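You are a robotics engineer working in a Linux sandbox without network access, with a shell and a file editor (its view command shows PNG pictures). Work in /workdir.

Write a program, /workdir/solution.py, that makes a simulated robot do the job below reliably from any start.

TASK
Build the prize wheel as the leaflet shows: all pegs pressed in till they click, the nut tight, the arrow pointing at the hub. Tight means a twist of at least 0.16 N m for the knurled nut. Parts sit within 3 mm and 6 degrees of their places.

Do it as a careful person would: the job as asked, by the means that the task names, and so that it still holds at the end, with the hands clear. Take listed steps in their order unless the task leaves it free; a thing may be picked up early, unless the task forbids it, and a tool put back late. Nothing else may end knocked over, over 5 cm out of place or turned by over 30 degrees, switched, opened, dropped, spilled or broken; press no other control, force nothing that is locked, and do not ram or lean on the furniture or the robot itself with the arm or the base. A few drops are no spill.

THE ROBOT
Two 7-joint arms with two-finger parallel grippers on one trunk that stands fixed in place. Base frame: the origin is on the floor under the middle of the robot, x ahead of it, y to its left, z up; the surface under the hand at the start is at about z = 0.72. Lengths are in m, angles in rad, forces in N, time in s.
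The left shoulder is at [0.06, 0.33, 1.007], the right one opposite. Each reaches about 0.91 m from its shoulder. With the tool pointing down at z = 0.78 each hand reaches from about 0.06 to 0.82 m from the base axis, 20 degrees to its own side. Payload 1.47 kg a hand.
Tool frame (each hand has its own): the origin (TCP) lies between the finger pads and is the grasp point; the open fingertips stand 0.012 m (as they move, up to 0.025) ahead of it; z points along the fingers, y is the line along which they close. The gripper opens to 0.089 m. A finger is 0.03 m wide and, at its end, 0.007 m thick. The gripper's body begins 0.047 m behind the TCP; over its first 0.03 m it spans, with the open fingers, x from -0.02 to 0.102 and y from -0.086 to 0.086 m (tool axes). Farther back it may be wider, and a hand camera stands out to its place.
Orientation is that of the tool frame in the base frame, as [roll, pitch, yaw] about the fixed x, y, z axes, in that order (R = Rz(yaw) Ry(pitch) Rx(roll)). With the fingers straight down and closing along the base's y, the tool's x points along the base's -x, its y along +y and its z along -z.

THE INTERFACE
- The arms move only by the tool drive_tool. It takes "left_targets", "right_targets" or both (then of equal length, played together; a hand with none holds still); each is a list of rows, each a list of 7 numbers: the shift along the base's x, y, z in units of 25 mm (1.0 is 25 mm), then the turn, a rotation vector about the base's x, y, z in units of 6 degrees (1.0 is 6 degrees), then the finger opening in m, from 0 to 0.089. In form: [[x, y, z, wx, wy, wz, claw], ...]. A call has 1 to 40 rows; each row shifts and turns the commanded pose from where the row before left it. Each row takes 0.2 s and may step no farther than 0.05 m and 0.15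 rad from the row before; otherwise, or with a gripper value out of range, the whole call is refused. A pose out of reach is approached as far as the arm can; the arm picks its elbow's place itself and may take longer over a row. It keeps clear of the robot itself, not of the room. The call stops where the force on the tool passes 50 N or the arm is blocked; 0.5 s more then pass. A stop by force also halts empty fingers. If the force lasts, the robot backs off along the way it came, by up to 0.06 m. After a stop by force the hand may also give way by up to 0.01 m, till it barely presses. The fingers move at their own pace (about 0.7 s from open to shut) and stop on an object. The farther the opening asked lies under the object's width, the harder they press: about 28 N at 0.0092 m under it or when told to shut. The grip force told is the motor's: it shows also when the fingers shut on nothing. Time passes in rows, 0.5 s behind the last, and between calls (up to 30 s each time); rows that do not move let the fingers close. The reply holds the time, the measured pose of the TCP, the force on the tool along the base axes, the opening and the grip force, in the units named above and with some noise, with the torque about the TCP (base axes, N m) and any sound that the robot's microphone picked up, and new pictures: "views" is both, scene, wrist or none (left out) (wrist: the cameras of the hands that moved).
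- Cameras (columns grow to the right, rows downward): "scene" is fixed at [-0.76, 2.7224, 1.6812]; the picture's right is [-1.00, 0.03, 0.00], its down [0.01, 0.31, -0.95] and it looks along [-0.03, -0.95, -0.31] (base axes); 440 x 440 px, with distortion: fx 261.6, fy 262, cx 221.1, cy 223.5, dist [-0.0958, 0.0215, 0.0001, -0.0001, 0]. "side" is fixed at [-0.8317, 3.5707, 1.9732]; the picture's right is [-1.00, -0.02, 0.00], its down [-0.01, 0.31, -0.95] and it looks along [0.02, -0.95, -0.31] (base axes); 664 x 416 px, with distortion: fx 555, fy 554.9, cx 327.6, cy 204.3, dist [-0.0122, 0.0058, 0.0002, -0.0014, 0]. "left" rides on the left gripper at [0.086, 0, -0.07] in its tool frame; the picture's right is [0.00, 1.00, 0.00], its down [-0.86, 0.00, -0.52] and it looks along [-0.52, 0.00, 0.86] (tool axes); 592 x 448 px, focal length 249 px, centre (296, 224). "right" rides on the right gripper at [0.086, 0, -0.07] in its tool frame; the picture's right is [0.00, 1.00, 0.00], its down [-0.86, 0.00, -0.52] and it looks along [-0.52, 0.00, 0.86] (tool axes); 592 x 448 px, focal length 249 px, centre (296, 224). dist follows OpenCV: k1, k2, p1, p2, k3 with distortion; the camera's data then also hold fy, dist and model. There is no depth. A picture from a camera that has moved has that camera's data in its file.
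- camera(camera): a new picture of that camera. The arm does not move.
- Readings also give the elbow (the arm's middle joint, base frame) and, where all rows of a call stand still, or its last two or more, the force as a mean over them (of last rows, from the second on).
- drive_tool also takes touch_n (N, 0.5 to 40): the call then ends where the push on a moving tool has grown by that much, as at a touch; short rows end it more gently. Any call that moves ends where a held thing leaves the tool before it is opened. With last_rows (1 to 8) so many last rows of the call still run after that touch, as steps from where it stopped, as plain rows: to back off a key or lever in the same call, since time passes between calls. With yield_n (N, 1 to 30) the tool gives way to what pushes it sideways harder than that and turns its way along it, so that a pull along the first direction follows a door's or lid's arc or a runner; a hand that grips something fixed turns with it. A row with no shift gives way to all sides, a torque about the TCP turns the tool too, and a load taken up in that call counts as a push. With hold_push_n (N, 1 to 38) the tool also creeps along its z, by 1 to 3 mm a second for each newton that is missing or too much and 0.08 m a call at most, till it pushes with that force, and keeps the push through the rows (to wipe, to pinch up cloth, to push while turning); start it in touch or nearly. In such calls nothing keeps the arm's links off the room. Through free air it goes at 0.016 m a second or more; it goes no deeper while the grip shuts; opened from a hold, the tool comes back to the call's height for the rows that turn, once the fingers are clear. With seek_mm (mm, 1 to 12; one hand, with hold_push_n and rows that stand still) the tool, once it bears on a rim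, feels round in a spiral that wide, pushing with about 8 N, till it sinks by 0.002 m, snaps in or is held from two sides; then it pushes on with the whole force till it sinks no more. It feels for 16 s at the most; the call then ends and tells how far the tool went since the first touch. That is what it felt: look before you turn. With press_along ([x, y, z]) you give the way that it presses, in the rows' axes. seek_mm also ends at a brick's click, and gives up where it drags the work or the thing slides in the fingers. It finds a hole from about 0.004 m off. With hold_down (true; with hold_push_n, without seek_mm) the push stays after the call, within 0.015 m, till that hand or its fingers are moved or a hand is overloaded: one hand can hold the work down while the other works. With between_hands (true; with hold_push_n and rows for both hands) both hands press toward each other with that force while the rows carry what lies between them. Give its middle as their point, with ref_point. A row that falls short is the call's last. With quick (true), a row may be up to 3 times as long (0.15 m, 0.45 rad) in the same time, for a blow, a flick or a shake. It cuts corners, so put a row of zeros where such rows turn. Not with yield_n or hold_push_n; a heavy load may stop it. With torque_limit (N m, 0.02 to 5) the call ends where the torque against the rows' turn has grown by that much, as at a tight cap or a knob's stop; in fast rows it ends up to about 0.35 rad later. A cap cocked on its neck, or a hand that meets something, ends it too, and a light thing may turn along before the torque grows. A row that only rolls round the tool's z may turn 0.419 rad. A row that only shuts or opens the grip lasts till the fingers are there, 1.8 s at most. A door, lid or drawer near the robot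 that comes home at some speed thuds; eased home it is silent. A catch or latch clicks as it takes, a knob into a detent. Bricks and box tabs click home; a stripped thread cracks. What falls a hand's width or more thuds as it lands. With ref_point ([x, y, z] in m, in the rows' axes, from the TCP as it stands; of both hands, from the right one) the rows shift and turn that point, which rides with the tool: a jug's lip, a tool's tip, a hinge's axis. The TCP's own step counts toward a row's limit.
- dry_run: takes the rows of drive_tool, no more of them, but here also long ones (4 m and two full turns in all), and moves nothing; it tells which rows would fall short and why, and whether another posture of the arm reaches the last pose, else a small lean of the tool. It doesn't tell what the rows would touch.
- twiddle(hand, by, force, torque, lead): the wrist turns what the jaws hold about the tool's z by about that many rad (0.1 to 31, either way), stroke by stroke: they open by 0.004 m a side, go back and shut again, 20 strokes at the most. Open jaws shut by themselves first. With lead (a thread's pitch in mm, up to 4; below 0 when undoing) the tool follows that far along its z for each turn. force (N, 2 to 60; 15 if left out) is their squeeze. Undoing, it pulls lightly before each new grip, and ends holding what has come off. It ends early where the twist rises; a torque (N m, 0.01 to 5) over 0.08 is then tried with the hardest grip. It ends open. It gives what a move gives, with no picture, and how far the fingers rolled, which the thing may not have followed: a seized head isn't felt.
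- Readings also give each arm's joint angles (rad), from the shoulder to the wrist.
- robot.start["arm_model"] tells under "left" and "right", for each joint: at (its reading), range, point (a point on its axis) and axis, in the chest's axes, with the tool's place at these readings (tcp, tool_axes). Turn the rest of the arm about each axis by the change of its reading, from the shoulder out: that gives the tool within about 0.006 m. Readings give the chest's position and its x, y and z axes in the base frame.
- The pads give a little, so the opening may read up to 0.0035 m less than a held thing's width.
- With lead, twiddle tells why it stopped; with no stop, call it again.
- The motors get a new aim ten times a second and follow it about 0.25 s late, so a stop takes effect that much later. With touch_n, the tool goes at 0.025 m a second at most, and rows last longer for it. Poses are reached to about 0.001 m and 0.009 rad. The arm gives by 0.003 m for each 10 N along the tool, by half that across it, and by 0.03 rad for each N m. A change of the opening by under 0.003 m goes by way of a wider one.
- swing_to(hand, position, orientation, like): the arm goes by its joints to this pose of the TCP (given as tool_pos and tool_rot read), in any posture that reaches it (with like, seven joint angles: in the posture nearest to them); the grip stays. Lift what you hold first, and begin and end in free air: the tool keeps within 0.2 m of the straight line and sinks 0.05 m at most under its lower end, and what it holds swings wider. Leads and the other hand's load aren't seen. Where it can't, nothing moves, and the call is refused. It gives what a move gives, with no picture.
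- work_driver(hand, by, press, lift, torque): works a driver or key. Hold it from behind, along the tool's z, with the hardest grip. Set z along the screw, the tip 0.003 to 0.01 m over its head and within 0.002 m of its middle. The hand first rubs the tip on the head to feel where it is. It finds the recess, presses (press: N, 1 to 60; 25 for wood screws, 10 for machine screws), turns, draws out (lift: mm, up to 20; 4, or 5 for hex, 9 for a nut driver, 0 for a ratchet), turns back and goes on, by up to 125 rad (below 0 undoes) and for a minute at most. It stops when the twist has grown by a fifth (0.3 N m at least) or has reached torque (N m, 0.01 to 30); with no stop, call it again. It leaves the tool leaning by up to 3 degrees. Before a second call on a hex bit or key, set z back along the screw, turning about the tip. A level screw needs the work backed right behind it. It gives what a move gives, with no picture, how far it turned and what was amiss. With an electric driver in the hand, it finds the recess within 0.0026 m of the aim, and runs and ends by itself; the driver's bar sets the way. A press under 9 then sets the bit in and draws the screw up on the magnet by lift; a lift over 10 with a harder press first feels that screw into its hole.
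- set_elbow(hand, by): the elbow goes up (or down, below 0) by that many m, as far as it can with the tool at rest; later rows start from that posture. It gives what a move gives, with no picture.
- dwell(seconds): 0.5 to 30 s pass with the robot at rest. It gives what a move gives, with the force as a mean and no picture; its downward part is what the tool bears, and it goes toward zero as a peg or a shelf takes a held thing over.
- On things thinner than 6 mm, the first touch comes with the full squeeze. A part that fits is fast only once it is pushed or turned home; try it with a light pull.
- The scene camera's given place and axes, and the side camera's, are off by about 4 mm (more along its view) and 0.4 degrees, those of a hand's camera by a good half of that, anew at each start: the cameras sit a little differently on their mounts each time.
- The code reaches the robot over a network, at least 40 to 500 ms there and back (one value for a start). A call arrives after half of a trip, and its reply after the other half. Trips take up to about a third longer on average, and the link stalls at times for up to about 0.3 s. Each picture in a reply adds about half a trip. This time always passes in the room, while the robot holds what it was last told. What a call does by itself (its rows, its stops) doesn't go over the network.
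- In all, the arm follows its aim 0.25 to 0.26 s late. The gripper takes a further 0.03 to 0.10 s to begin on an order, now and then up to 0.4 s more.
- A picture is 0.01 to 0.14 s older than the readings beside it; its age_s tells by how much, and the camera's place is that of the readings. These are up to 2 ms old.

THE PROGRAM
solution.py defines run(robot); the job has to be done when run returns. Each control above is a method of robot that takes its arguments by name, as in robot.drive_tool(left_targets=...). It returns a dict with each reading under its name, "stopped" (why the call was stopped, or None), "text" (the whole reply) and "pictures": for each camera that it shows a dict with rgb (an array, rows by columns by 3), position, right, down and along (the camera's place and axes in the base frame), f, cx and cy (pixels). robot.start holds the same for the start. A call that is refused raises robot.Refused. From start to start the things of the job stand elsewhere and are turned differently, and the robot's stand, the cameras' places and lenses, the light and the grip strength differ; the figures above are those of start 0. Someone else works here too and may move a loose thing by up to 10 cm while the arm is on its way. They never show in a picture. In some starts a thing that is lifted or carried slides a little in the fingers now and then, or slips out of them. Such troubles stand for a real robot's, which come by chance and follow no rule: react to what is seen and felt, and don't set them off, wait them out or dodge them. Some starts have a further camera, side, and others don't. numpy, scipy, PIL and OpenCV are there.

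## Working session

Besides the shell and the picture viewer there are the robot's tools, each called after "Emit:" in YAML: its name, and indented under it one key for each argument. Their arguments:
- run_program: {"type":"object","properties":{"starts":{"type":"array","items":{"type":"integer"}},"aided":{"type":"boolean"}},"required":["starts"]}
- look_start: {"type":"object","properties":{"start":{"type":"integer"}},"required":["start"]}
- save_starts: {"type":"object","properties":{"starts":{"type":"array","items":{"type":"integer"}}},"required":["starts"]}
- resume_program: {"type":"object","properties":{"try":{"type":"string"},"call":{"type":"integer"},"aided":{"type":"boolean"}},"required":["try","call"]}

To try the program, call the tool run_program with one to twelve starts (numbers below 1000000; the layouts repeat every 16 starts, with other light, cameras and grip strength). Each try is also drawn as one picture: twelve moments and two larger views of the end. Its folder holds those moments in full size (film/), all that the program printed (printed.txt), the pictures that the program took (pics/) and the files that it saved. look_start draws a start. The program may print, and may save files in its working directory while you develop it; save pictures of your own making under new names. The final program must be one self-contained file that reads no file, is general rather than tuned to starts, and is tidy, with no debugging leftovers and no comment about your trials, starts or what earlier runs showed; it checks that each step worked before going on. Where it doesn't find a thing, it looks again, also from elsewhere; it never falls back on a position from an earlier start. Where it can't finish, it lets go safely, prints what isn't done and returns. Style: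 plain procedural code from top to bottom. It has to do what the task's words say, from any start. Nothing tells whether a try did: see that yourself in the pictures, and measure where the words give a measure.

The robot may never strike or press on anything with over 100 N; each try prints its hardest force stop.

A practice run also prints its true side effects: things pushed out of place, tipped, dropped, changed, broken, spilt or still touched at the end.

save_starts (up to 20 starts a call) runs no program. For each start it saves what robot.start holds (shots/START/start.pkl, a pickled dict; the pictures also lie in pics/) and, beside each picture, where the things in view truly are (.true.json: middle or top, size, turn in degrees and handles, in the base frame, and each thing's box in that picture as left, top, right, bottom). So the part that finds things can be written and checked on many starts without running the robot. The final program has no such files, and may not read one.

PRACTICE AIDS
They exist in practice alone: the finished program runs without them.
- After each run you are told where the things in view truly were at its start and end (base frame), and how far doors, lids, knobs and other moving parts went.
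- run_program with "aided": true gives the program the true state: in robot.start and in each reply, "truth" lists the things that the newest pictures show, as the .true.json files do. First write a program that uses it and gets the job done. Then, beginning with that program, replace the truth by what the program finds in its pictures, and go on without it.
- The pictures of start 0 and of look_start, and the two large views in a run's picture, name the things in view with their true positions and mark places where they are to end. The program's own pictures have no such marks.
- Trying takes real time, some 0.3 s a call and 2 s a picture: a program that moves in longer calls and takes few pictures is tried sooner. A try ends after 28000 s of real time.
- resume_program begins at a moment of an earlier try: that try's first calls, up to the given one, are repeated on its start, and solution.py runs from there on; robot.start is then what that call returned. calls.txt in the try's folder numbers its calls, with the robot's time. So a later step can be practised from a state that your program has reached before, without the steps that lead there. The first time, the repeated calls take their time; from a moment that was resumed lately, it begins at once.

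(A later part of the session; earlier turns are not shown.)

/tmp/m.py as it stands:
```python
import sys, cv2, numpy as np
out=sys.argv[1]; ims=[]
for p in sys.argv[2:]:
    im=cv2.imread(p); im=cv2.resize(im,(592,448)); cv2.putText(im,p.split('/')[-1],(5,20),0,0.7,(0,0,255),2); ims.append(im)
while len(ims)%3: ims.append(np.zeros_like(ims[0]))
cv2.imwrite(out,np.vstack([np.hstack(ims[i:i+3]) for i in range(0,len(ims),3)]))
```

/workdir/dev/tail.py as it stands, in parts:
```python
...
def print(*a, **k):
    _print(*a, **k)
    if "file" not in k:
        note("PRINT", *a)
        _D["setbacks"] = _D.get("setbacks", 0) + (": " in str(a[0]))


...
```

```bash
cd /workdir && cat src/e_move.py src/d_plan.py
```

```text
# ---------------------------------------------------------------- moving the arms

class Setback(Exception):
    """A step didn't work; the table is looked over again and the step tried anew."""


def ask(control, **arguments):
    job["reply"] = getattr(job["robot"], control)(**arguments)
    return job["reply"]


def reading(hand, name):
    return np.float64(job["reply"][f"{hand}_{name}"])


def tool_pose(hand):
    return frame(reading(hand, "tool_pos"), Rotation.from_euler("xyz", reading(hand, "tool_rot")).as_matrix())


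def facing_down(heading):
    return turn(UP * heading) @ FINGERS_DOWN


def bearing(hand, pose):
    return np.arctan2(pose[1, 3] - SHOULDERS[hand][1], pose[0, 3] - SHOULDERS[hand][0])


def lean_and_heading(hand, pose, as_it_stands=False):
    """The tool's lean off the vertical, and its turn about it, counted on the side that the wrist can get to."""
    lean = np.cross(-UP, pose[:3, 2]) / np.sinc(1 - tilt(pose) / 180)
    across = turn(-lean) @ pose[:3, 0]
    middle = bearing(hand, pose) + (SIDE[hand] * reading(hand, "joint angles")[6] if as_it_stands else 0)
    return lean, middle + wrap(np.arctan2(across[1], across[0]) - middle)


def drive(hand, steps, **options):
    """Plays these steps, each a shift in m and a turn in rad, at the hand's present opening."""
    rows = [[*map(float, np.r_[step[:3] / 0.025, step[3:] / np.radians(6)]), float(job["gap"][hand])] for step in steps]
    for first in range(0, len(rows), 40):
        reply = ask("drive_tool", **{f"{hand}_targets": rows[first:first + 40]}, views="none", **options)
        job["clicked"] |= any(word in reply["text"] for word in ("snap", "click"))
        if job["held"]:
            job["held"]["pose"] = tool_pose(hand) @ job["grip"]
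            check_hold(hand)
        if reply["stopped"]:
            return reply["stopped"]
    return None


def check_hold(hand):
    """Raises a setback if the fingers aren't on the held part any more."""
    if reading(hand, "finger_gap") < job["width"] - 0.005:
        lose(job["held"])
        raise Setback("the fingers are empty")


def lose(item):
    job["lost_at"] = middle_of(item)
    job["parts"] = [other for other in job["parts"] if other is not item]
    if item is job["held"]:
        job["held"] = None


def set_gap(hand, gap):
    job["gap"][hand] = float(np.clip(gap, 0, WIDE_OPEN))
    drive(hand, [np.zeros(6)])


def step_to(hand, goal, stride=0.02, **options):
    """A short straight move from where the tool is."""
    change = difference(tool_pose(hand), goal)
    count = int(max(length(change[:3]) / stride, length(change[3:]) / 0.1)) + 1
    return drive(hand, [change / count] * count, **options)


def true_up(hand, goal, within):
    """Corrects the tool's pose until it is within this distance of the goal, and tells whether it is about there."""
    for share in (1, 0.7, 0.5):
        change = difference(tool_pose(hand), goal)
        if length(change[:3]) < within and length(change[3:]) < 0.015:
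            break
        step_to(hand, nudged(tool_pose(hand), share * change, tool_pose(hand)[:3, 3]))
    change = difference(tool_pose(hand), goal)
    return length(change[:3]) < within + 0.002 and length(change[3:]) < 0.04


def lower(hand, distance, stride, touch=2.5):
    """Goes down by this distance, or up if it is below zero, and tells whether the hand met something on the way."""
    count = int(abs(distance) / stride) + 1
    return drive(hand, [np.r_[-UP * distance / count, 0, 0, 0]] * count, touch_n=touch)


def poses_between(hand, start, goal, stride, angle):
    (lean0, heading0), (lean1, heading1) = lean_and_heading(hand, start, True), lean_and_heading(hand, goal)
    if length(difference(start, goal)[3:]) < 0.3:
        heading1 = heading0 + wrap(heading1 - heading0)
    shift, lean, spin = goal[:3, 3] - start[:3, 3], lean1 - lean0, heading1 - heading0
    count = int(max(length(shift) / stride, (length(lean) + abs(spin)) / angle)) + 1
    return [frame(start[:3, 3] + share * shift, turn(lean0 + share * lean) @ facing_down(heading0 + share * spin))
            for share in np.linspace(0, 1, count + 1)]


def at_height(pose, height):
    return shifted(pose, UP * max(height - pose[2, 3], 0))


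def swing(hand, goal):
    """Goes to the goal by the joints, ending with the elbow up."""
    side, angle = SIDE[hand], bearing(hand, goal)
    like = [-side * angle, 0.3, 0, 1.7, 0, 1.14, side * (lean_and_heading(hand, goal)[1] - angle)]
    ask("swing_to", hand=hand, position=goal[:3, 3].tolist(), like=[float(joint) for joint in like],
        orientation=Rotation.from_matrix(goal[:3, :3]).as_euler("xyz").tolist())


def straighten_arm(hand):
    """Brings the arm back to its usual posture, high over the near side of the table."""
    now = tool_pose(hand)
    step_to(hand, at_height(now, 0.97), 0.04)
    angle = np.clip(bearing(hand, now), -0.4, 0.4)
    swing(hand, frame(SHOULDERS[hand] + turn(UP * angle) @ (0.52, 0, -0.04), facing_down(angle)))


def fly(hand, goal):
    """Up, across and down to the goal, clear of what is on the way and of any part that may have been put there."""
    start, item = tool_pose(hand), job["held"]
    points = np.vstack(gripper_points(round(max(job["gap"][hand], reading(hand, "finger_gap")), 2)))
    if item:
        load = np.vstack([item["shape"]["corners"], item["shape"]["points"][::4]])
        points = np.vstack([points, carry(job["grip"], load)])
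    way = np.array(poses_between(hand, start, goal, 0.01, 0.08))
    heights = obstacle_maps(item)[3]
    if length(goal[:2, 3] - start[:2, 3]) > 0.05:
        heights = heights.clip(max([top_of(other) for other in loose_parts() if other is not item], default=0))
    height = (way[:, 2, 3] - clearance(way, points, heights)).max() + 0.012
    stops = [start, at_height(start, height), at_height(goal, height), goal]
    stride, angle = (0.04, 0.14) if item else (0.07, 0.3)
    steps = []
    for a, b in zip(stops, stops[1:]):
        if np.abs(a - b).max() > 1e-4:
            upright = length(a[:2, 3] - b[:2, 3]) < 1e-6
            poses = poses_between(hand, a, b, 0.025 if upright else stride, angle)
            steps += [difference(p, q) for p, q in zip(poses, poses[1:])] + [np.zeros(6)]
    stopped = drive(hand, steps, **({} if item else {"quick": True}))
    if stopped:
        raise Setback(stopped)


def travel(hand, goal, within=0.003):
    """Takes the hand through free air to the goal, once the other hand is out of the way."""
    if job["hand"] != hand:
        other, job["hand"] = job["hand"], hand
        if other:
            park(other)
    if abs(reading(hand, "joint angles")[0] + SIDE[hand] * bearing(hand, tool_pose(hand))) > 1.3 and not job["held"]:
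        straighten_arm(hand)
    fly(hand, goal)
    if length(difference(tool_pose(hand), goal)[:3]) > 0.02 or not true_up(hand, goal, within):
        straighten_arm(hand)
        fly(hand, goal)
        if not true_up(hand, goal, within):
            raise Setback("the arm didn't get there")


def parking_place(hand):
    return frame((0.48, 0.56 * SIDE[hand], 0.95), about("z", 20 * SIDE[hand]) @ FINGERS_DOWN)


def park(hand):
    job["gap"][hand] = WIDE_OPEN
    fly(hand, parking_place(hand))


def look(hand):
    picture = job["robot"].camera(camera=hand)["pictures"][hand]
    view = make_view(picture, hand, tool_pose(hand), float(reading(hand, "finger_gap")))
    if job["held"]:
        job["held"]["pose"] = view["tool"] @ job["grip"]
    return view


# ---------------------------------------------------------------- choosing hand and grasp

SHOULDERS = {hand: np.array([0.06, 0.33 * SIDE[hand], 1.007]) for hand in HANDS}
UPPER_ARM, FOREARM, ELBOW_SET, WRIST_SET, WRIST_TO_TCP = 0.2976, 0.3512, 0.2225, 0.076, 0.247
FINGER_ROOMS = (0.006, 0.0025)
COST_OF_A_MOVE = 4.0
NO_WAY = 1000.0


def grasps_on(centre, basis, width, half_a, half_b, contact, lows, pitches):
    """Grasps across two opposite sides. In the plane of the pads, b is the part's upright and a the way the tool leans.

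    The fingertips are set so that they keep off a floor under b, and off one under a as well where they have to.
    """
    touched = grid(np.arange(-contact, contact + 0.5), np.arange(-half_b, half_b + 0.1, 0.5))
    grasps = []
    for pitch in pitches:
        sin, cos = np.sin(np.radians(pitch)), np.cos(np.radians(pitch))
        for a in {round(1.7 - half_a + 15 * cos, 1)} | ({0.0} if pitch <= 30 else set()):
            for low in lows:
                b = low + 15 * sin
                offsets = touched - (a, b)
                held = touched[(np.abs(offsets @ (cos, -sin)) < 14.5) & (np.abs(offsets @ (sin, cos) - 20) < 18.5)]
                span = length(np.ptp(held, axis=0)) if len(held) else 0
                if span >= 4.5 and (pitch >= 20 or a == 0):
                    for flip in (0, 180):
                        tip = frame(np.array([a, 0, b]) / 1000, about("y", pitch) @ FINGERS_DOWN @ about("z", flip))
                        pose = frame(np.array(centre) / 1000, basis) @ tip @ frame(-UP * fingertip(width / 1000))
                        grasps.append((pose, width / 1000, (6 / min(span, 16)) ** 2 + 0.3 * (a / 10) ** 2))
    return grasps


def grasp_table(grasps):
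    poses, widths, costs = zip(*grasps)
    return dict(poses=np.array(poses), widths=np.array(widths), costs=np.array(costs))


SLIGHT, STEEP = (0, 4, 8, 12, 16, 20), (25, 30, 35, 40, 45, 50, 60, 75, 90)
GRASPS = {
    "peg": grasp_table(grasps_on((0, 0, 20), np.eye(3), 12.4, 6.2, 11, 0, (-17, -14, -10, -6, 0), SLIGHT + STEEP)),
    "bush": grasp_table(grasps_on((0, 0, 0), np.eye(3), 27, 4, 6, 0, (-15, -10, -3.7, -1.5), SLIGHT + STEEP)),
    "nut": grasp_table(grasps_on((0, 0, 0), np.eye(3), 29.4, 4, 7, 0, (-15, -10, -4.5, -2), SLIGHT + STEEP)
                       + grasps_on((0, 0, 2), about("x", 180), 29.4, 18, 5, 0, (-3,), (50, 55, 60))),
    "wheel": grasp_table(grasps_on((0, 0, 22), about("z", 7.5), 35, 18, 10, 0, (-8,), SLIGHT[:4])),
    "post": grasp_table(grasps_on((0, 0, 40), np.eye(3), 18, 9, 22, 9, (-15, -4, 6), SLIGHT + STEEP)
                        + grasps_on((0, 0, 31), about("x", 180), 18, 9, 31, 9, (-4,), (45,))),
    "arrow": grasp_table(
        grasps_on((0, 0, 7), np.eye(3), 22, 11, 7, 11, (-5, -2), SLIGHT + STEEP[:6])
        + grasps_on((0, 0, 7), about("z", 180), 22, 11, 7, 11, (-5, -2), SLIGHT[1:])
        + grasps_on((0, 0, 7), about("x", 180), 22, 11, 7, 11, (-5,), (0,) + STEEP[2:6])
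        + grasps_on((0, 0, 7), about("x", 90), 14, 11, 11, 11, (-8,), (0,) + STEEP[2:6])
        + grasps_on((0, 0, 7), about("x", -90), 14, 11, 11, 11, (-8,), (0,) + STEEP[2:6])),
}
ROUND = np.array([frame(rotation=about("z", angle)) for angle in range(0, 360, 15)])
SYMMETRIES = {"peg": ROUND, "bush": np.vstack([ROUND, ROUND @ frame(rotation=about("x", 180))]), "nut": ROUND,
              "wheel": ROUND, "post": ROUND[::6], "arrow": ROUND[:1]}
HEADINGS = range(0, 360, 30)
# By kind, the ways to set it down: its lean when let go, its lean once at rest, and the headings to choose from.
RESTS = {"peg": [(90, 90, HEADINGS)], "bush": [(0, 0, [0]), (45, 0, HEADINGS)],
         "nut": [(0, 0, [0]), (45, 0, HEADINGS), (100, 90, HEADINGS)], "wheel": [(0, 0, HEADINGS[::2])],
         "post": [(0, 0, HEADINGS[:3]), (90, 90, HEADINGS)], "arrow": [(0, 0, HEADINGS), (-90, -90, HEADINGS)]}
MOST_LEAN = {"peg": 17, "bush": 21, "nut": 1.5, "wheel": 9, "post": 17, "arrow": 17}


def skin(solids, spacing):
    """Points all over these bodies' surfaces, about so far apart."""
    points = []
    for body in solids:
        corners = body["corners"]
        for triangle in corners[ConvexHull(corners).simplices]:
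            count = int(length(triangle - np.roll(triangle, 1, 0)).max() / spacing * 2) + 1
            shares = grid(*[np.linspace(0, 1, count + 1)] * 2)
            shares = shares[shares.sum(1) < 1.001]
            points.append(np.c_[shares, 1 - shares.sum(1)] @ triangle)
    points = np.vstack([body["corners"] for body in solids] + points)
    return points[np.unique((points / spacing).round(), axis=0, return_index=True)[1]]


@cache
def pinches(kind):
    """Every way, on a grid, to pinch the part across one of its axes, however little of it the pads get."""
    points, grasps = skin(SHAPES[kind]["solids"], 0.0015), []
    for basis in [np.eye(3), about("x", 90)] + [about("z", 90)] * (kind == "arrow"):
        for rotation in [basis @ about("y", pitch) @ FINGERS_DOWN for pitch in range(0, 360, 15)]:
            local, middle = points @ rotation, SHAPES[kind]["middle"] @ rotation
            low, high = local.min(0), local.max(0)
            depths = np.arange(high[2] - 0.0017, low[2] + 0.003, -0.0025)
            for x, z in grid(np.arange(low[0] - 0.011, high[0] + 0.012, 0.004), depths[depths < low[2] + 0.045]):
                beyond = np.maximum(np.abs(local[:, 0] - x) - 0.015, local[:, 2] - z)
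                covered, held = local[beyond < 0.0005, 1], local[(beyond < -0.002) & (local[:, 2] > z - 0.035), 1]
                if len(held) > 8 and np.ptp(covered) - np.ptp(held) < 0.0007:
                    width = round(np.ptp(held), 3)
                    touching = min((held < held.min() + 0.0005).sum(), (held > held.max() - 0.0005).sum())
                    tool = frame(rotation @ (x, (held.min() + held.max()) / 2, z - fingertip(width)), rotation)
                    cost = 10 / np.sqrt(touching) + 40 * np.hypot(x - middle[0], z - 0.008 - middle[2])
                    grasps += [(tool @ flip, width, cost) for flip in ROUND[::12]]
    return grasp_table(grasps)


@cache
def gripper_points(width, room=FINGER_ROOMS[0]):
    """Points on the fingers, from shut on this width to open by this room a side, and on the rest of the hand."""
    half, tip, far = width * 500, fingertip(width) * 1000, (width / 2 + room) * 1000
    fingers = np.array([(x, side * y, tip - back) for x in np.linspace(-15, 15, 5) for side in (1, -1)
                        for back in (0, 6, 13, 20, 30, 40) for y in (half + 0.5, far + 7 + back / 4)]) / 1000
    rest = finger_solids(width + 2 * room)[1::2] + [
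        box(55, 102, -45, 45, -120, -47), box(-40, 60, -55, 55, -150, -85), lathe([(50, -150), (50, -290)], count=8)]
    return fingers, skin(rest, 0.022)


def leaflet_zone():
    """The room kept free for the leaflet that stands behind the board."""
    zone = shape([solid(rect(180, 450, -340, 340, -12), rect(268, 450, -340, 340, 265))], spacing=100)
    return dict(kind="leaflet", shape=zone, pose=job["board"]["pose"])


def widened(heights, reach):
    return cv2.dilate(heights, cv2.getStructuringElement(cv2.MORPH_ELLIPSE, (2 * reach + 1,) * 2))


def obstacle_maps(without):
    """The height map without this part, with everything widened by 1, 3, 6 and 12 mm."""
    maps = [height_map([item for item in everything() if item is not without] + [leaflet_zone()])]
    for reach in (1, 2, 3, 6):
        maps.append(widened(maps[-1], reach))
    return maps[1:]


def clearance(tools, points, heights):
    """For each tool pose, how far these points of the tool stay above the heights."""
    least = []
    for batch in np.array_split(tools.astype(np.float32), len(tools) // 1000 + 1):
        world = points.astype(np.float32) @ batch[:, :3, :3].transpose(0, 2, 1) + batch[:, None, :3, 3]
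        least.append((world[..., 2] - heights[cells(world)]).min(1))
    return np.concatenate(least)


def crowding(tools, width, maps):
    """A cost for how near the hand comes to other things."""
    fingers, rest = gripper_points(width, job["room"])
    cost = np.full(len(tools), NO_WAY)
    clear = np.flatnonzero(clearance(tools, fingers, maps[0]) > 0.0012)
    clear = clear[clearance(tools[clear], rest, maps[3]) > 0.003]
    cost[clear] = 3.0
    for heights, level in ((maps[1], 0.8), (maps[2], 0.2), (maps[3], 0.0)):
        clear = clear[clearance(tools[clear], fingers, heights) > 0.0012]
        cost[clear] = level
    return cost


def dot(a, b):
    return (a * b).sum(-1)


def unit(vectors):
    return vectors / length(vectors)[..., None].clip(1e-9)


def strain(hand, tools):
    """A cost for how near the arm, elbow up, is to the end of its reach or of its wrist's range."""
    place, across, along = tools[..., :3, 3] - SHOULDERS[hand], tools[..., :3, 0], tools[..., :3, 2]
    offset = outward = unit(place * (1, 1, 0))
    for _ in range(4):
        wrist = place - WRIST_TO_TCP * along - WRIST_SET * offset
        span, level = length(wrist), unit(wrist * (1, 1, 0))
        bend = np.arccos(((FOREARM ** 2 + span ** 2 - UPPER_ARM ** 2) / (2 * FOREARM * span)).clip(-1, 1))
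        slope = (np.arcsin(wrist[..., 2] / span) - bend - ELBOW_SET)[..., None]
        forearm = level * np.cos(slope) + UP * np.sin(slope)
        offset = unit(forearm - along * dot(forearm, along)[..., None])
    under = level * np.sin(slope) - UP * np.cos(slope)
    twist = np.degrees(np.abs(np.arctan2(dot(along, np.cross(UP, level)), dot(along, under))))
    flex = np.degrees(np.arccos(dot(forearm, along).clip(-1, 1)))
    roll = np.degrees(np.arccos(dot(offset, across).clip(-1, 1)))
    upright = across - (along - UP) * (across[..., 2] / (along[..., 2] - 1).clip(max=-1e-6))[..., None]
    roll = np.maximum(roll, np.degrees(np.arccos(dot(outward, upright).clip(-1, 1))))
    lifted = length(wrist + 0.06 * UP)
    cost = 3 * ramp(span, 0.615, 0.64) ** 2 + 0.5 * ramp(roll, 100, 150) + ramp(flex, 35, 20) + ramp(twist, 60, 95)
    in_reach = (span > 0.24) & (span < 0.64) & (lifted < 0.646)
    in_range = (roll < 150) & (flex > 20) & (flex < 140) & (twist < 95)
    return np.where(in_reach & in_range, cost, NO_WAY)


def grasp_costs(kind, poses, grasps, maps, most_lean=None):
    """The cost of having the part at each pose, by pose, hand, symmetry and grasp. Fitting a part allows less lean."""
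    tools = np.asarray(poses)[:, None, None] @ SYMMETRIES[kind][:, None] @ grasps["poses"]
    lean = np.degrees(np.arccos(-tools[..., 2, 2].clip(-1, 1)))
    askew = np.degrees(np.arcsin(np.abs(tools[..., 2, 1]).clip(0, 1)))
    cost = (lean / (10 if most_lean else 45)) ** 2 + (askew / 10) ** 2 + grasps["costs"] / 2
    worth = np.nonzero((lean <= (most_lean or 61)) & (askew < (30 if kind in ("arrow", "post") else 9)))
    costs = np.full((len(tools), 2) + tools.shape[1:3], NO_WAY)
    tools, widths = tools[worth], grasps["widths"][worth[2]]
    strains, crowded = np.array([strain(hand, tools) for hand in HANDS]), np.full(len(tools), NO_WAY)
    for width in set(widths):
        chosen = (widths == width) & (strains.min(0) < NO_WAY)
        crowded[chosen] = crowding(tools[chosen], width, maps)
    for k in range(2):
        costs[worth[0], k, worth[1], worth[2]] = cost[worth] + strains[k] + crowded
    return costs


def best_turn(kind, costs):
    """Costs by pose, hand and grasp. Only the wheel shows how it is turned, so each turn of it counts as a grasp."""
    return costs.reshape(len(costs), 2, -1) if kind == "wheel" else costs.min(2)


def costs_at(kind, poses, maps):
    batches = [grasp_costs(kind, poses[n:n + 20], GRASPS[kind], maps) for n in range(0, len(poses), 20)]
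    return np.concatenate([best_turn(kind, costs) for costs in batches])


def free_spots(maps, radius):
    """Spots on the board, well apart, with nothing within this radius."""
    board, spots = job["board"]["pose"], []
    around = np.vstack([ring(r, 0, count=int(300 * r) + 1) for r in np.arange(0, radius, 0.012)])
    local = grid(np.arange(-0.135, 0.1, 0.01), np.arange(-0.34, 0.35, 0.01), [0])
    for spot in carry(board, local[np.argsort(length(local - (-0.17, 0, 0)))]):
        flat = np.abs(maps[2][cells(spot + around)] - board[2, 3]).max() < 0.001
        if flat and all(length(spot - other) > 0.07 for other in spots):
            spots.append(spot)
    return spots[:10]


def resting_places(kind, maps):
    """Where the part can be set down on its way: its pose when let go, its pose then, and how deep it goes in."""
    board, places = job["board"]["pose"], []
    corners, middle = SHAPES[kind]["corners"], SHAPES[kind]["middle"]
    for spot in free_spots(maps, SHAPES[kind]["radius"] + 0.004):
        for lean, later_lean, headings in RESTS[kind]:
            for heading in headings:
                before, after = attitudes((lean, later_lean), [heading])
                foot = corners[(corners @ before[2]).argmin()]
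                pivot = spot + before @ (foot - middle) * (1, 1, 0)
                places.append([frame(pivot - turned @ foot * (1, 1, 0) - UP * (corners @ turned[2]).min(), turned)
                               for turned in (before, after)] + [0.0])
    for x, y in HOLDERS if kind == "peg" else ():
        pose = board @ frame((x / 1000, y / 1000, 0))
        if maps[2][cells(pose[:3, 3])] < board[2, 3] + 0.009:
            places.append((pose, pose, 0.008))
    return places


def whims(item, size):
    """Random extra costs for a part that has given trouble, so that the next attempt differs."""
    return job["dice"].random(size) * min(job["troubles"][item["kind"]], 4) * 0.7


def hand_changes():
    return np.array([0.3 * (hand != job["hand"]) for hand in HANDS])


def plan_move(item, seat):
    """The next move of a loose part on the cheapest way to its seat, or None if there is no way."""
    kind, maps = item["kind"], obstacle_maps(item)
    picks = grasp_costs(kind, [item["pose"]], GRASPS[kind], maps)
    picks += whims(item, picks.shape[1:]) + hand_changes()[:, None, None]
    first = best_turn(kind, picks)[0]
    final = best_turn(kind, grasp_costs(kind, [seat], GRASPS[kind], maps, MOST_LEAN[kind]))
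    places, onward = [(seat, seat, None)], final
    if (first + final[0]).min() > COST_OF_A_MOVE + 1:
        places += resting_places(kind, maps)
    if len(places) > 1:
        down, up = [costs_at(kind, [place[k] for place in places[1:]], maps) for k in (0, 1)]
        for _ in range(3):
            rest = (up + onward.min(0)).min((1, 2)) + COST_OF_A_MOVE
            onward = np.concatenate([final, down + rest[:, None, None]])
    total = first + onward.min(0)
    if total.min() >= NO_WAY:
        return None
    side, index = np.unravel_index(total.argmin(), total.shape)
    hand, (goal, after, depth) = HANDS[side], places[onward[:, side, index].argmin()]
    if kind == "wheel":
        symmetry, index = divmod(index, len(GRASPS[kind]["widths"]))
    else:
        tools = item["pose"] @ SYMMETRIES[kind] @ GRASPS[kind]["poses"][index]
        symmetry = (picks[0, side, :, index] + turning(hand, tools)).argmin()
    grasp = SYMMETRIES[kind][symmetry] @ GRASPS[kind]["poses"][index]
    note("plan", kind, hand, "cost", total.min().round(2), "to", "seat" if depth is None else goal[:3, 3].round(3), round(tilt(goal)),
         "lean", round(180 - tilt(item["pose"] @ grasp)), "pitch", round(180 - tilt(grasp)))
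    return dict(hand=hand, grasp=grasp, width=GRASPS[kind]["widths"][index], goal=goal, after=after, depth=depth)


def plan_pinch(item):
    """Any pinch that gets a part out of an awkward place, with the fingers less far open if need be, or None."""
    kind, maps = item["kind"], obstacle_maps(item)
    for room in FINGER_ROOMS if kind != "wheel" else ():
        job["room"], grasps = room, pinches(kind)
        costs = grasp_costs(kind, [item["pose"]], grasps, maps)[0]
        costs += whims(item, costs.shape)
        side, symmetry, index = np.unravel_index(costs.argmin(), costs.shape)
        if costs.min() < NO_WAY:
            grasp = SYMMETRIES[kind][symmetry] @ grasps["poses"][index]
            note("pinch", kind, HANDS[side], costs.min().round(2), grasps["widths"][index], room, "lean", round(180 - tilt(item["pose"] @ grasp)))
            return dict(hand=HANDS[side], grasp=grasp, width=grasps["widths"][index], goal=None)
    return None


def turning(hand, tools):
    """A small cost for how far the hand has to turn to these poses."""
    now = lean_and_heading(hand, tool_pose(hand), True)[1]
    return np.array([0.15 * abs(lean_and_heading(hand, tool)[1] - now) if tool[2, 2] < -0.3 else 0 for tool in tools])


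def plan_placing(hand, goal, most_lean):
    """The goal, turned as suits the hand best where the held part's symmetry allows it, or None."""
    item = job["held"]
    grasps = grasp_table([(inverse(job["grip"]), job["width"], 0.0)])
    nearly = shifted(goal, 0.0012 * UP)
    costs = grasp_costs(item["kind"], [nearly], grasps, obstacle_maps(item), most_lean)[0, HANDS.index(hand), :, 0]
    goals = goal @ SYMMETRIES[item["kind"]]
    costs = costs + turning(hand, goals @ grasps["poses"][0])
    best = 0 if item["kind"] == "wheel" else costs.argmin()
    return goals[best] if costs[best] < NO_WAY else None


def pair_peg_and_hole(holes, due):
    """The loose peg and the hole among those due that are best done next, with an eye on all that follow.

    A peg that lies on the base or on the wheel comes first, since the work there may roll it off.
    """
    pegs, seats = [item for item in parts_of("peg") if not item["fitted"]], [peg_seat(hole) for hole in holes]
    finals = grasp_costs("peg", seats, GRASPS["peg"], obstacle_maps(None), MOST_LEAN["peg"]).min(2)
    usable = finals.min((0, 1)) < NO_WAY
    grasps = {key: values[usable] for key, values in GRASPS["peg"].items()}
    finals = finals[..., usable] + hand_changes()[:, None]
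    firsts = [grasp_costs("peg", [peg["pose"]], grasps, obstacle_maps(peg)).min(2) for peg in pegs]
    costs = np.array([(first + finals).min((1, 2), initial=NO_WAY) for first in firsts])
    is_due = np.isin(holes, due)
    perched = np.array([[middle_of(peg)[2] > job["board"]["pose"][2, 3] + 0.023] for peg in pegs])
    costs = np.minimum(costs, 20 + 5 * is_due) + whims(pegs[0], costs.shape) - (100 + 50 * perched) * is_due
    peg, hole = min(zip(*linear_sum_assignment(costs)), key=lambda pair: costs[pair])
    return pegs[peg], holes[hole]
```

```bash
cd /workdir && P=/workdir/runs/025_start160/pics; dev/py /tmp/m.py /tmp/f160.png $P/392_left.png $P/403_left.png $P/405_left.png $P/407_left.png $P/409_left.png $P/411_left.png 2>&1 | tail -3; ls $P | grep png | sed -n '/^38/,/^46/p' | tr '\n' ' '; tail -3 runs/025_start160/calls.txt
```

```text
679 1498.0 s drive_tool
680 1498.2 s camera
681 1524.1 s drive_tool
```

View /tmp/f160.png

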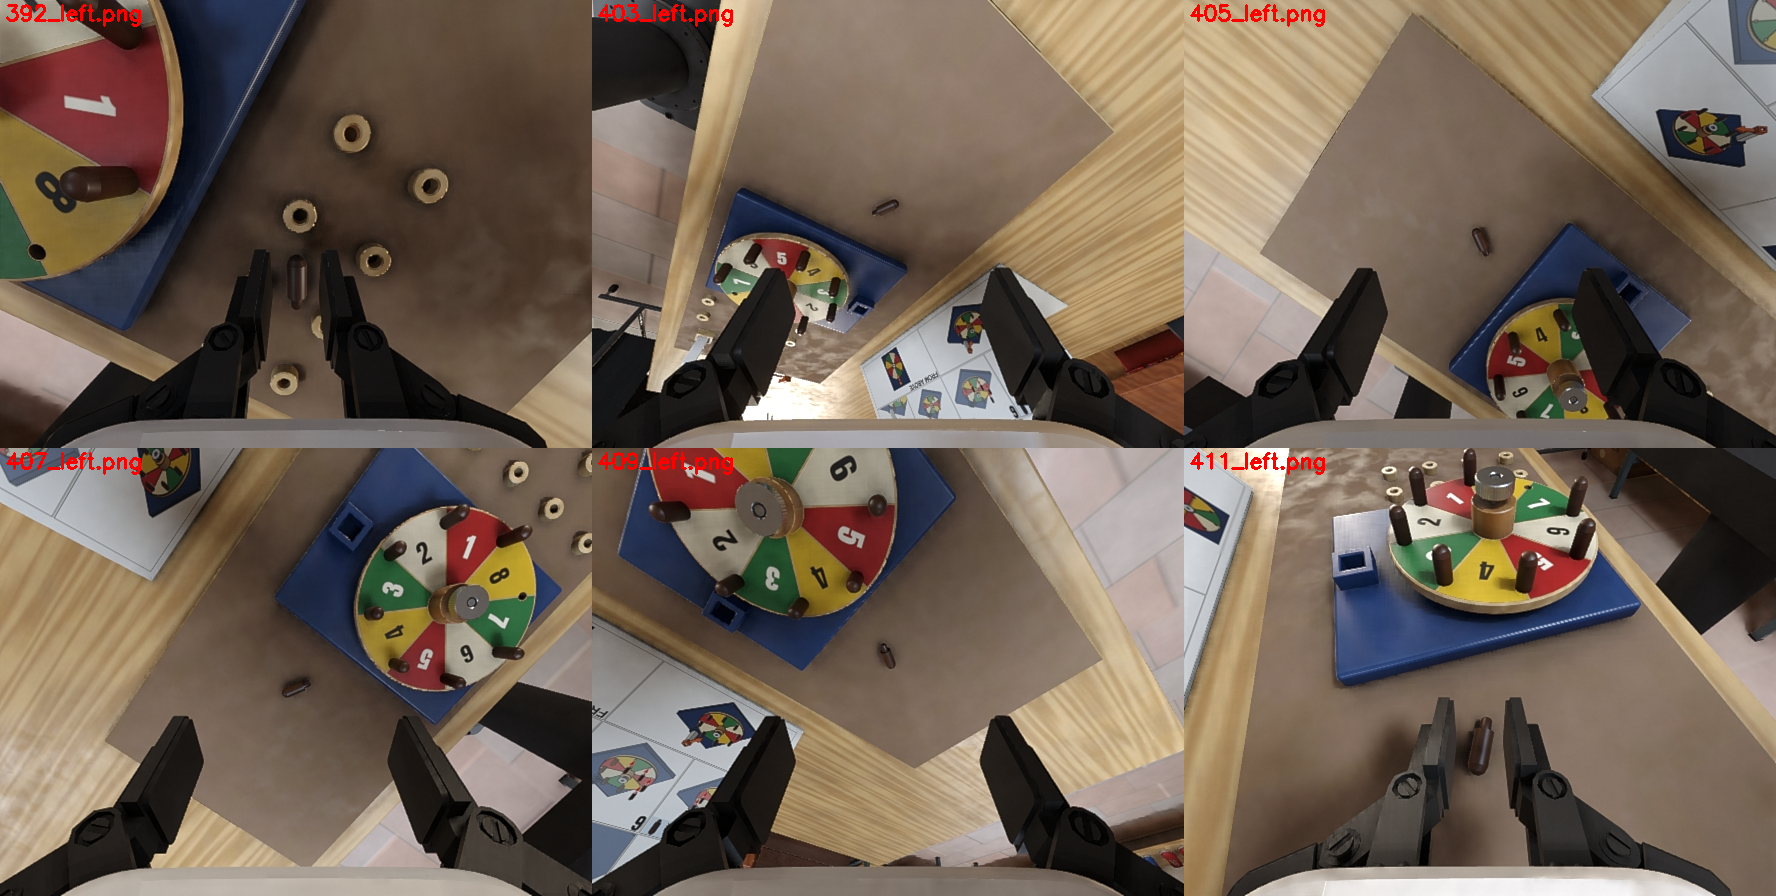

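```bash
cd /workdir && P=/workdir/runs/025_start160/pics; ls $P | grep png | tr '\n' ' ' | cut -c1-4000; dev/py /tmp/m.py /tmp/f160b.png $(ls $P/*.png | awk -F/ '{n=substr($NF,1,3)+0; if (n>411 && n<=445) print}' | head -12) 2>&1 | tail -3
```

```text
000_left.png 000_right.png 000_scene.png 000_side.png 008_right.png 010_right.png 013_right.png 015_right.png 019_left.png 022_left.png 024_left.png 027_left.png 030_left.png 032_left.png 035_left.png 037_left.png 040_left.png 047_left.png 062_left.png 064_left.png 070_left.png 084_left.png 088_right.png 094_right.png 155_right.png 157_right.png 164_right.png 170_right.png 192_right.png 215_right.png 218_right.png 223_right.png 231_right.png 239_right.png 258_left.png 263_left.png 281_left.png 286_left.png 304_left.png 311_left.png 336_right.png 342_right.png 360_right.png 365_right.png 372_right.png 392_left.png 403_left.png 405_left.png 407_left.png 409_left.png 411_left.png 419_left.png 421_left.png 423_left.png 425_left.png 428_right.png 430_right.png 432_right.png 435_right.png 437_right.png 439_right.png 441_right.png 443_right.png 446_right.png 448_right.png 450_right.png 452_right.png 454_right.png 457_right.png 459_right.png 461_right.png 463_right.png 465_right.png 468_right.png 470_right.png 473_left.png 475_left.png 477_left.png 479_left.png 482_left.png 484_left.png 486_left.png 488_left.png 491_right.png 493_right.png 495_right.png 497_right.png 500_right.png 502_right.png 504_right.png 506_right.png 508_right.png 511_right.png 513_right.png 515_right.png 517_right.png 519_right.png 521_right.png 523_right.png 525_right.png 527_right.png 529_right.png 531_right.png 533_right.png 536_right.png 538_right.png 540_right.png 542_right.png 545_right.png 547_right.png 549_right.png 551_right.png 553_right.png 555_right.png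 557_right.png 559_right.png 563_left.png 565_left.png 567_left.png 569_left.png 571_left.png 573_left.png 575_left.png 579_left.png 581_left.png 583_left.png 585_left.png 587_left.png 590_left.png 592_left.png 594_left.png 596_left.png 599_right.png 601_right.png 603_right.png 605_right.png 607_right.png 611_right.png 613_right.png 615_right.png 618_right.png 620_right.png 622_right.png 624_right.png 626_right.png 628_right.png 630_right.png 632_right.png 634_right.png 636_right.png 638_right.png 641_right.png 643_right.png 645_right.png 647_right.png 649_right.png 652_left.png 654_left.png 657_left.png 659_left.png 661_left.png 663_left.png 665_left.png 667_left.png 669_left.png 671_left.png 673_left.png 675_left.png 677_left.png 679_left.png 681_left.png 683_left.png 687_right.png 689_right.png 691_right.png 693_right.png 695_right.png 697_right.png 699_right.png 701_right.png 703_right.png 705_right.png 707_right.png 709_right.png 711_right.png 713_right.png 715_right.png 718_right.png 720_right.png 722_right.png 724_right.png 726_right.png 728_right.png 730_right.png 732_right.png 734_right.png 
```

View /tmp/f160b.png

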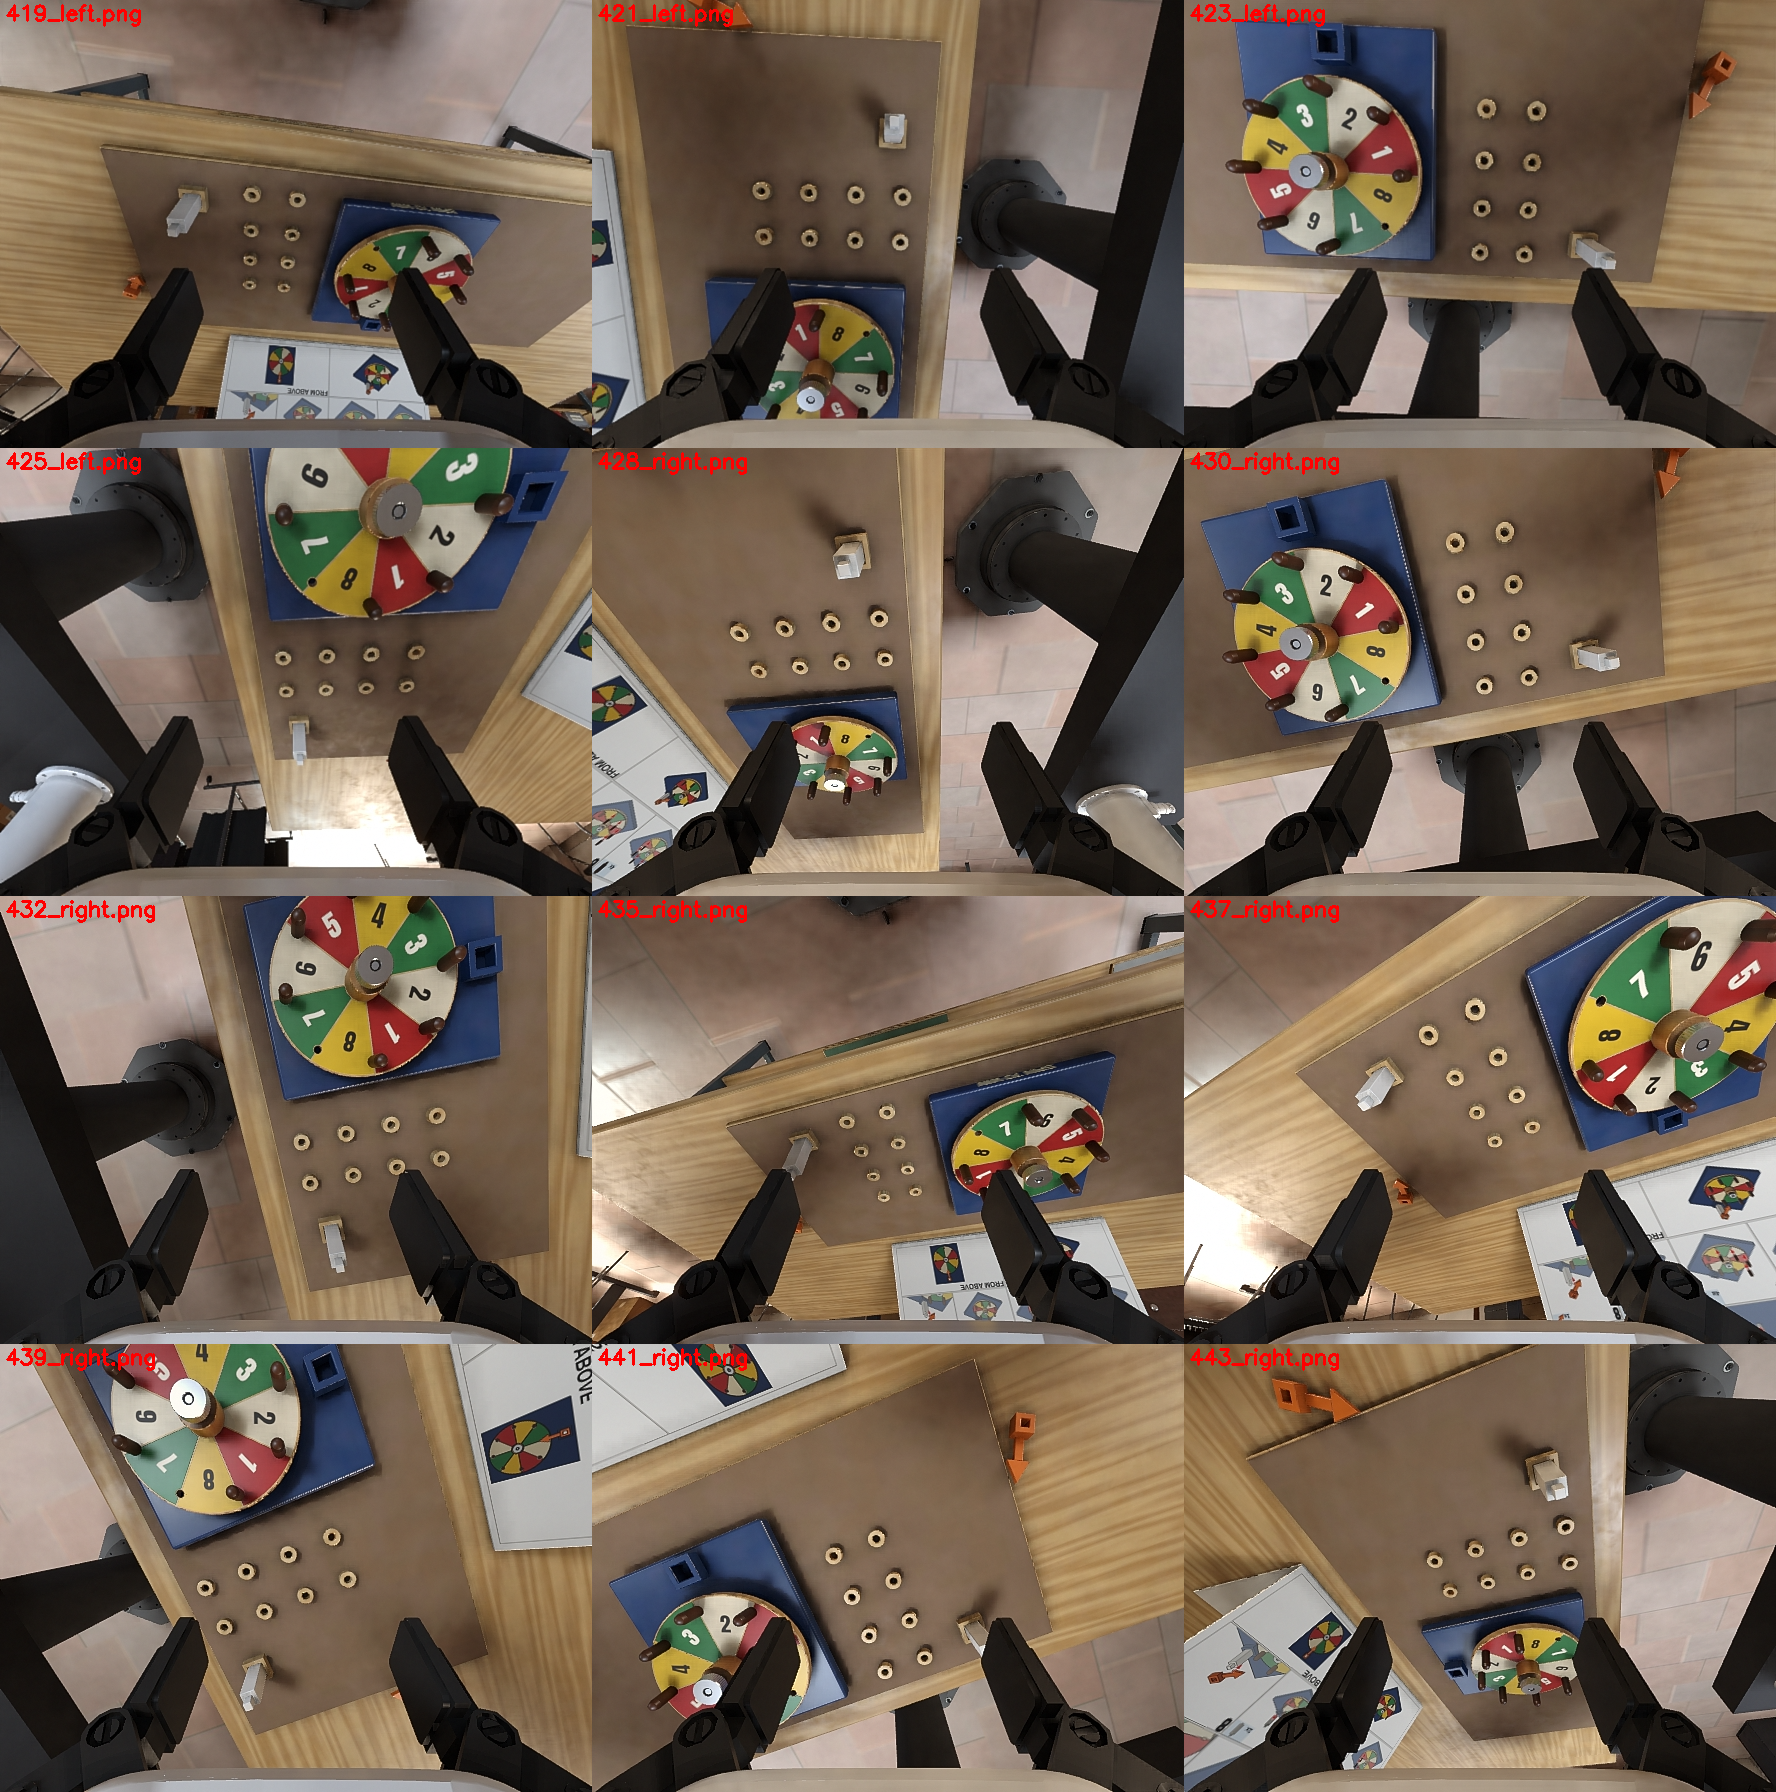

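```bash
cd /workdir && cp solution.py /tmp/solution_final_keep.py && cat > solution.py <<'E'
def run(robot):
    print(robot.start["text"])
    robot.camera(camera="left")
    robot.camera(camera="scene")
E
```

```text
(no output)
```

Emit:
resume_program:
  try: "025_start160"
  call: 378

```text
start 160: the program ran to its end; ended at 566 s after 2 calls; force stops 0; side effects: spinner board is still touched; spinner peg is still touched; picture: runs/026_start160/film.png
truly, at the start (base frame, m): brass bush middle [0.717, 0.23, 0.738], turned -161.0 degrees; numbered wheel middle [0.514, 0.363, 0.748], turned -132.0 degrees; pointer post middle [0.49, -0.19, 0.769], turned -90.0 degrees; arrow pointer middle [0.672, -0.307, 0.736], turned -117.0 degrees; wheel peg middle [0.416, -0.011, 0.738], turned -13.0 degrees; wheel peg middle [0.53, -0.065, 0.75], turned -90.0 degrees; wheel peg middle [0.605, -0.062, 0.75], turned -141.0 degrees; wheel peg middle [0.665, -0.069, 0.75], turned 2.0 degrees; wheel peg middle [0.412, -0.144, 0.738], turned 75.0 degrees; wheel peg middle [0.547, -0.086, 0.739], turned -58.0 degrees; wheel peg middle [0.565, -0.152, 0.75], turned -157.0 degrees; wheel peg middle [0.677, -0.098, 0.75], turned 105.0 degrees; knurled nut middle [0.623, -0.181, 0.739], turned -8.0 degrees; prize wheel base middle [0.588, 0.09, 0.771], turned -90.0 degrees; brown job board middle [0.61, 0.09, 0.732], turned -90.0 degrees
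truly, at the end (base frame, m): numbered wheel middle [0.565, 0.089, 0.78], turned -102.0 degrees; pointer post middle [0.49, -0.19, 0.769], turned -90.0 degrees; arrow pointer middle [0.672, -0.307, 0.736], turned -117.0 degrees; wheel peg middle [0.571, 0.165, 0.792], turned -12.0 degrees; wheel peg middle [0.642, 0.084, 0.792], turned -86.0 degrees; wheel peg middle [0.49, 0.093, 0.792], turned 5.0 degrees; wheel peg middle [0.624, 0.138, 0.792], turned 78.0 degrees; wheel peg middle [0.628, 0.258, 0.739], turned -18.0 degrees; wheel peg middle [0.514, 0.143, 0.792], turned 103.0 degrees; brown job board middle [0.61, 0.09, 0.732], turned -90.0 degrees; prize wheel base middle [0.587, 0.089, 0.771], turned -90.0 degrees; brown mailer middle [0.65, 0.525, 0.521], turned -90.0 degrees; brown mailer front wall middle [0.555, 0.525, 0.521], turned to 0.0 degrees (shut 90.0, open 0.0); brown mailer back wall middle [0.746, 0.525, 0.521], turned to -0.0 degrees (shut 90.0, open 0.0); prize wheel leaflet middle [0.925, 0.048, 0.853], turned -92.0 degrees; brown mailer lid middle [0.84, 0.525, 0.521], turned to -0.0 degrees (shut 90.0, open 0.0)
truly, parts that move: brown mailer front wall turns from 90 (shut) to 0 (open) degrees: 0 at the start, 0 to 0 on the way, 0 at the end; brown mailer back wall turns from 90 (shut) to 0 (open) degrees: -0 at the start, -0 to -0 on the way, -0 at the end; brown mailer lid turns from 90 (shut) to 0 (open) degrees: -0 at the start, -0 to -0 on the way, -0 at the end
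time_s: 565.4
left_tool_pos: [0.6335, 0.2762, 0.7577]
left_tool_rot: [3.14, -1.04, -1.885]
left_wrist_force: [1.2, -1.4, 2.6]
left_mean force: [0.63, -0.57, 2.57]
left_wrist_torque: [-0.02, 0.0, 0.05]
left_finger_gap: 0.013
left_finger_force: 23.7
left_joint angles: [-0.651, 1.25, 0.728, 1.199, 0.199, 1.389, -2.136]
left_elbow: [0.3119, 0.4805, 1.0639]
right_tool_pos: [0.4801, -0.561, 0.95]
right_tool_rot: [3.135, 0.002, -0.393]
right_wrist_force: [0.4, 0.5, -0.9]
right_mean force: [0.08, -0.36, 0.09]
right_wrist_torque: [-0.03, -0.06, 0.02]
right_finger_gap: 0.0886
right_finger_force: 0.0
right_joint angles: [-0.536, 0.049, 0.037, 2.033, -0.01, 1.059, -0.103]
right_elbow: [0.1177, -0.3597, 1.2974]
left joints allow a turn about the tool's z of: [1.396, -5.585]
chest position: [-0.0002, 0.0, 1.007]
chest axes: [[1.0, 0.0, 0.0], [0.0, 1.0, 0.0], [0.0, 0.0, 1.0]]
```

Emit:
resume_program:
  try: "025_start160"
  call: 379

```text
start 160: the program ran to its end; ended at 572 s after 2 calls; force stops 0; side effects: spinner peg is still touched; picture: runs/027_start160/film.png
truly, at the start (base frame, m): brass bush middle [0.717, 0.23, 0.738], turned -161.0 degrees; numbered wheel middle [0.514, 0.363, 0.748], turned -132.0 degrees; pointer post middle [0.49, -0.19, 0.769], turned -90.0 degrees; arrow pointer middle [0.672, -0.307, 0.736], turned -117.0 degrees; wheel peg middle [0.416, -0.011, 0.738], turned -13.0 degrees; wheel peg middle [0.53, -0.065, 0.75], turned -90.0 degrees; wheel peg middle [0.605, -0.062, 0.75], turned -141.0 degrees; wheel peg middle [0.665, -0.069, 0.75], turned 2.0 degrees; wheel peg middle [0.412, -0.144, 0.738], turned 75.0 degrees; wheel peg middle [0.547, -0.086, 0.739], turned -58.0 degrees; wheel peg middle [0.565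, -0.152, 0.75], turned -157.0 degrees; wheel peg middle [0.677, -0.098, 0.75], turned 105.0 degrees; knurled nut middle [0.623, -0.181, 0.739], turned -8.0 degrees; prize wheel base middle [0.588, 0.09, 0.771], turned -90.0 degrees; brown job board middle [0.61, 0.09, 0.732], turned -90.0 degrees
truly, at the end (base frame, m): numbered wheel middle [0.565, 0.089, 0.78], turned -102.0 degrees; pointer post middle [0.49, -0.19, 0.769], turned -90.0 degrees; arrow pointer middle [0.672, -0.307, 0.736], turned -117.0 degrees; wheel peg middle [0.571, 0.165, 0.792], turned -12.0 degrees; wheel peg middle [0.624, 0.138, 0.792], turned 78.0 degrees; wheel peg middle [0.473, -0.067, 0.77], turned -43.0 degrees; knurled nut middle [0.565, 0.089, 0.805], turned -6.0 degrees; prize wheel base middle [0.587, 0.089, 0.771], turned -90.0 degrees; brown job board middle [0.61, 0.09, 0.732], turned -90.0 degrees; blue job board middle [0.665, -0.055, 0.526], turned -90.0 degrees
truly, parts that move: brown mailer front wall turns from 90 (shut) to 0 (open) degrees: 0 at the start, 0 to 0 on the way, 0 at the end; brown mailer back wall turns from 90 (shut) to 0 (open) degrees: -0 at the start, -0 to -0 on the way, -0 at the end; brown mailer lid turns from 90 (shut) to 0 (open) degrees: -0 at the start, -0 to -0 on the way, -0 at the end
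time_s: 571.2
left_tool_pos: [0.4651, -0.0816, 0.7904]
left_tool_rot: [-3.136, 0.443, -2.094]
left_wrist_force: [-0.1, -0.7, -0.2]
left_wrist_torque: [-0.03, 0.0, -0.02]
left_finger_gap: 0.0131
left_finger_force: 24.3
left_joint angles: [0.579, 0.77, 0.476, 1.541, -0.778, 1.234, -0.731]
left_elbow: [0.2484, 0.1819, 1.184]
right_tool_pos: [0.48, -0.5608, 0.9501]
right_tool_rot: [3.134, 0.002, -0.393]
right_wrist_force: [-0.3, 0.5, 0.4]
right_wrist_torque: [0.01, 0.02, -0.04]
right_finger_gap: 0.0886
right_finger_force: 0.0
right_joint angles: [-0.536, 0.049, 0.037, 2.033, -0.01, 1.059, -0.103]
right_elbow: [0.1145, -0.3612, 1.2948]
left joints allow a turn about the tool's z of: [2.443, -4.712]
chest position: [-0.0002, 0.0, 1.007]
chest axes: [[1.0, 0.0, 0.0], [0.0, 1.0, 0.0], [0.0, 0.0, 1.0]]
```

```bash
cd /workdir && cat solution.py | head -5; cp /tmp/solution_final_keep.py solution.py && md5sum solution.py /tmp/solution_024.py && ls runs/026_start160/pics runs/027_start160/pics | tail -30; tail -4 runs/027_start160/calls.txt
```

```text
def run(robot):
    print(robot.start["text"])
    robot.camera(camera="left")
    robot.camera(camera="scene")
ccbe4d66b87dfaf3785fbbe1745cbd02  solution.py
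ccbe4d66b87dfaf3785fbbe1745cbd02  /tmp/solution_024.py
runs/026_start160/pics:
418_left.json
418_left.png
419_scene.json
419_scene.png

runs/027_start160/pics:
420_left.json
420_left.png
421_scene.json
421_scene.png
378 565.4 s drive_tool
379 571.2 s drive_tool
380 571.3 s camera
381 571.6 s camera
```

```bash
cd /workdir && dev/py /tmp/m.py /tmp/f160c.png /workdir/runs/026_start160/pics/418_left.png /workdir/runs/027_start160/pics/420_left.png /workdir/runs/025_start160/pics/419_left.png; diff <(head -379 runs/027_start160/calls.txt) <(head -379 runs/025_start160/calls.txt) | head -8; cat runs/025_start160/pics/419_left.json | head -c 600
```

```text
378,379c378,379
< 378 565.4 s drive_tool
< 379 571.2 s drive_tool
---
> 378 567.0 s drive_tool
> 379 573.2 s drive_tool
{"position": [0.3198, -0.0869, 1.0012], "right": [-0.1276, 0.9918, -0.0017], "down": [0.7994, 0.1039, 0.5917], "along": [0.5871, 0.0741, -0.8061], "f": 249.0, "cx": 296.0, "cy": 224.0, "age_s": 0.097}
```

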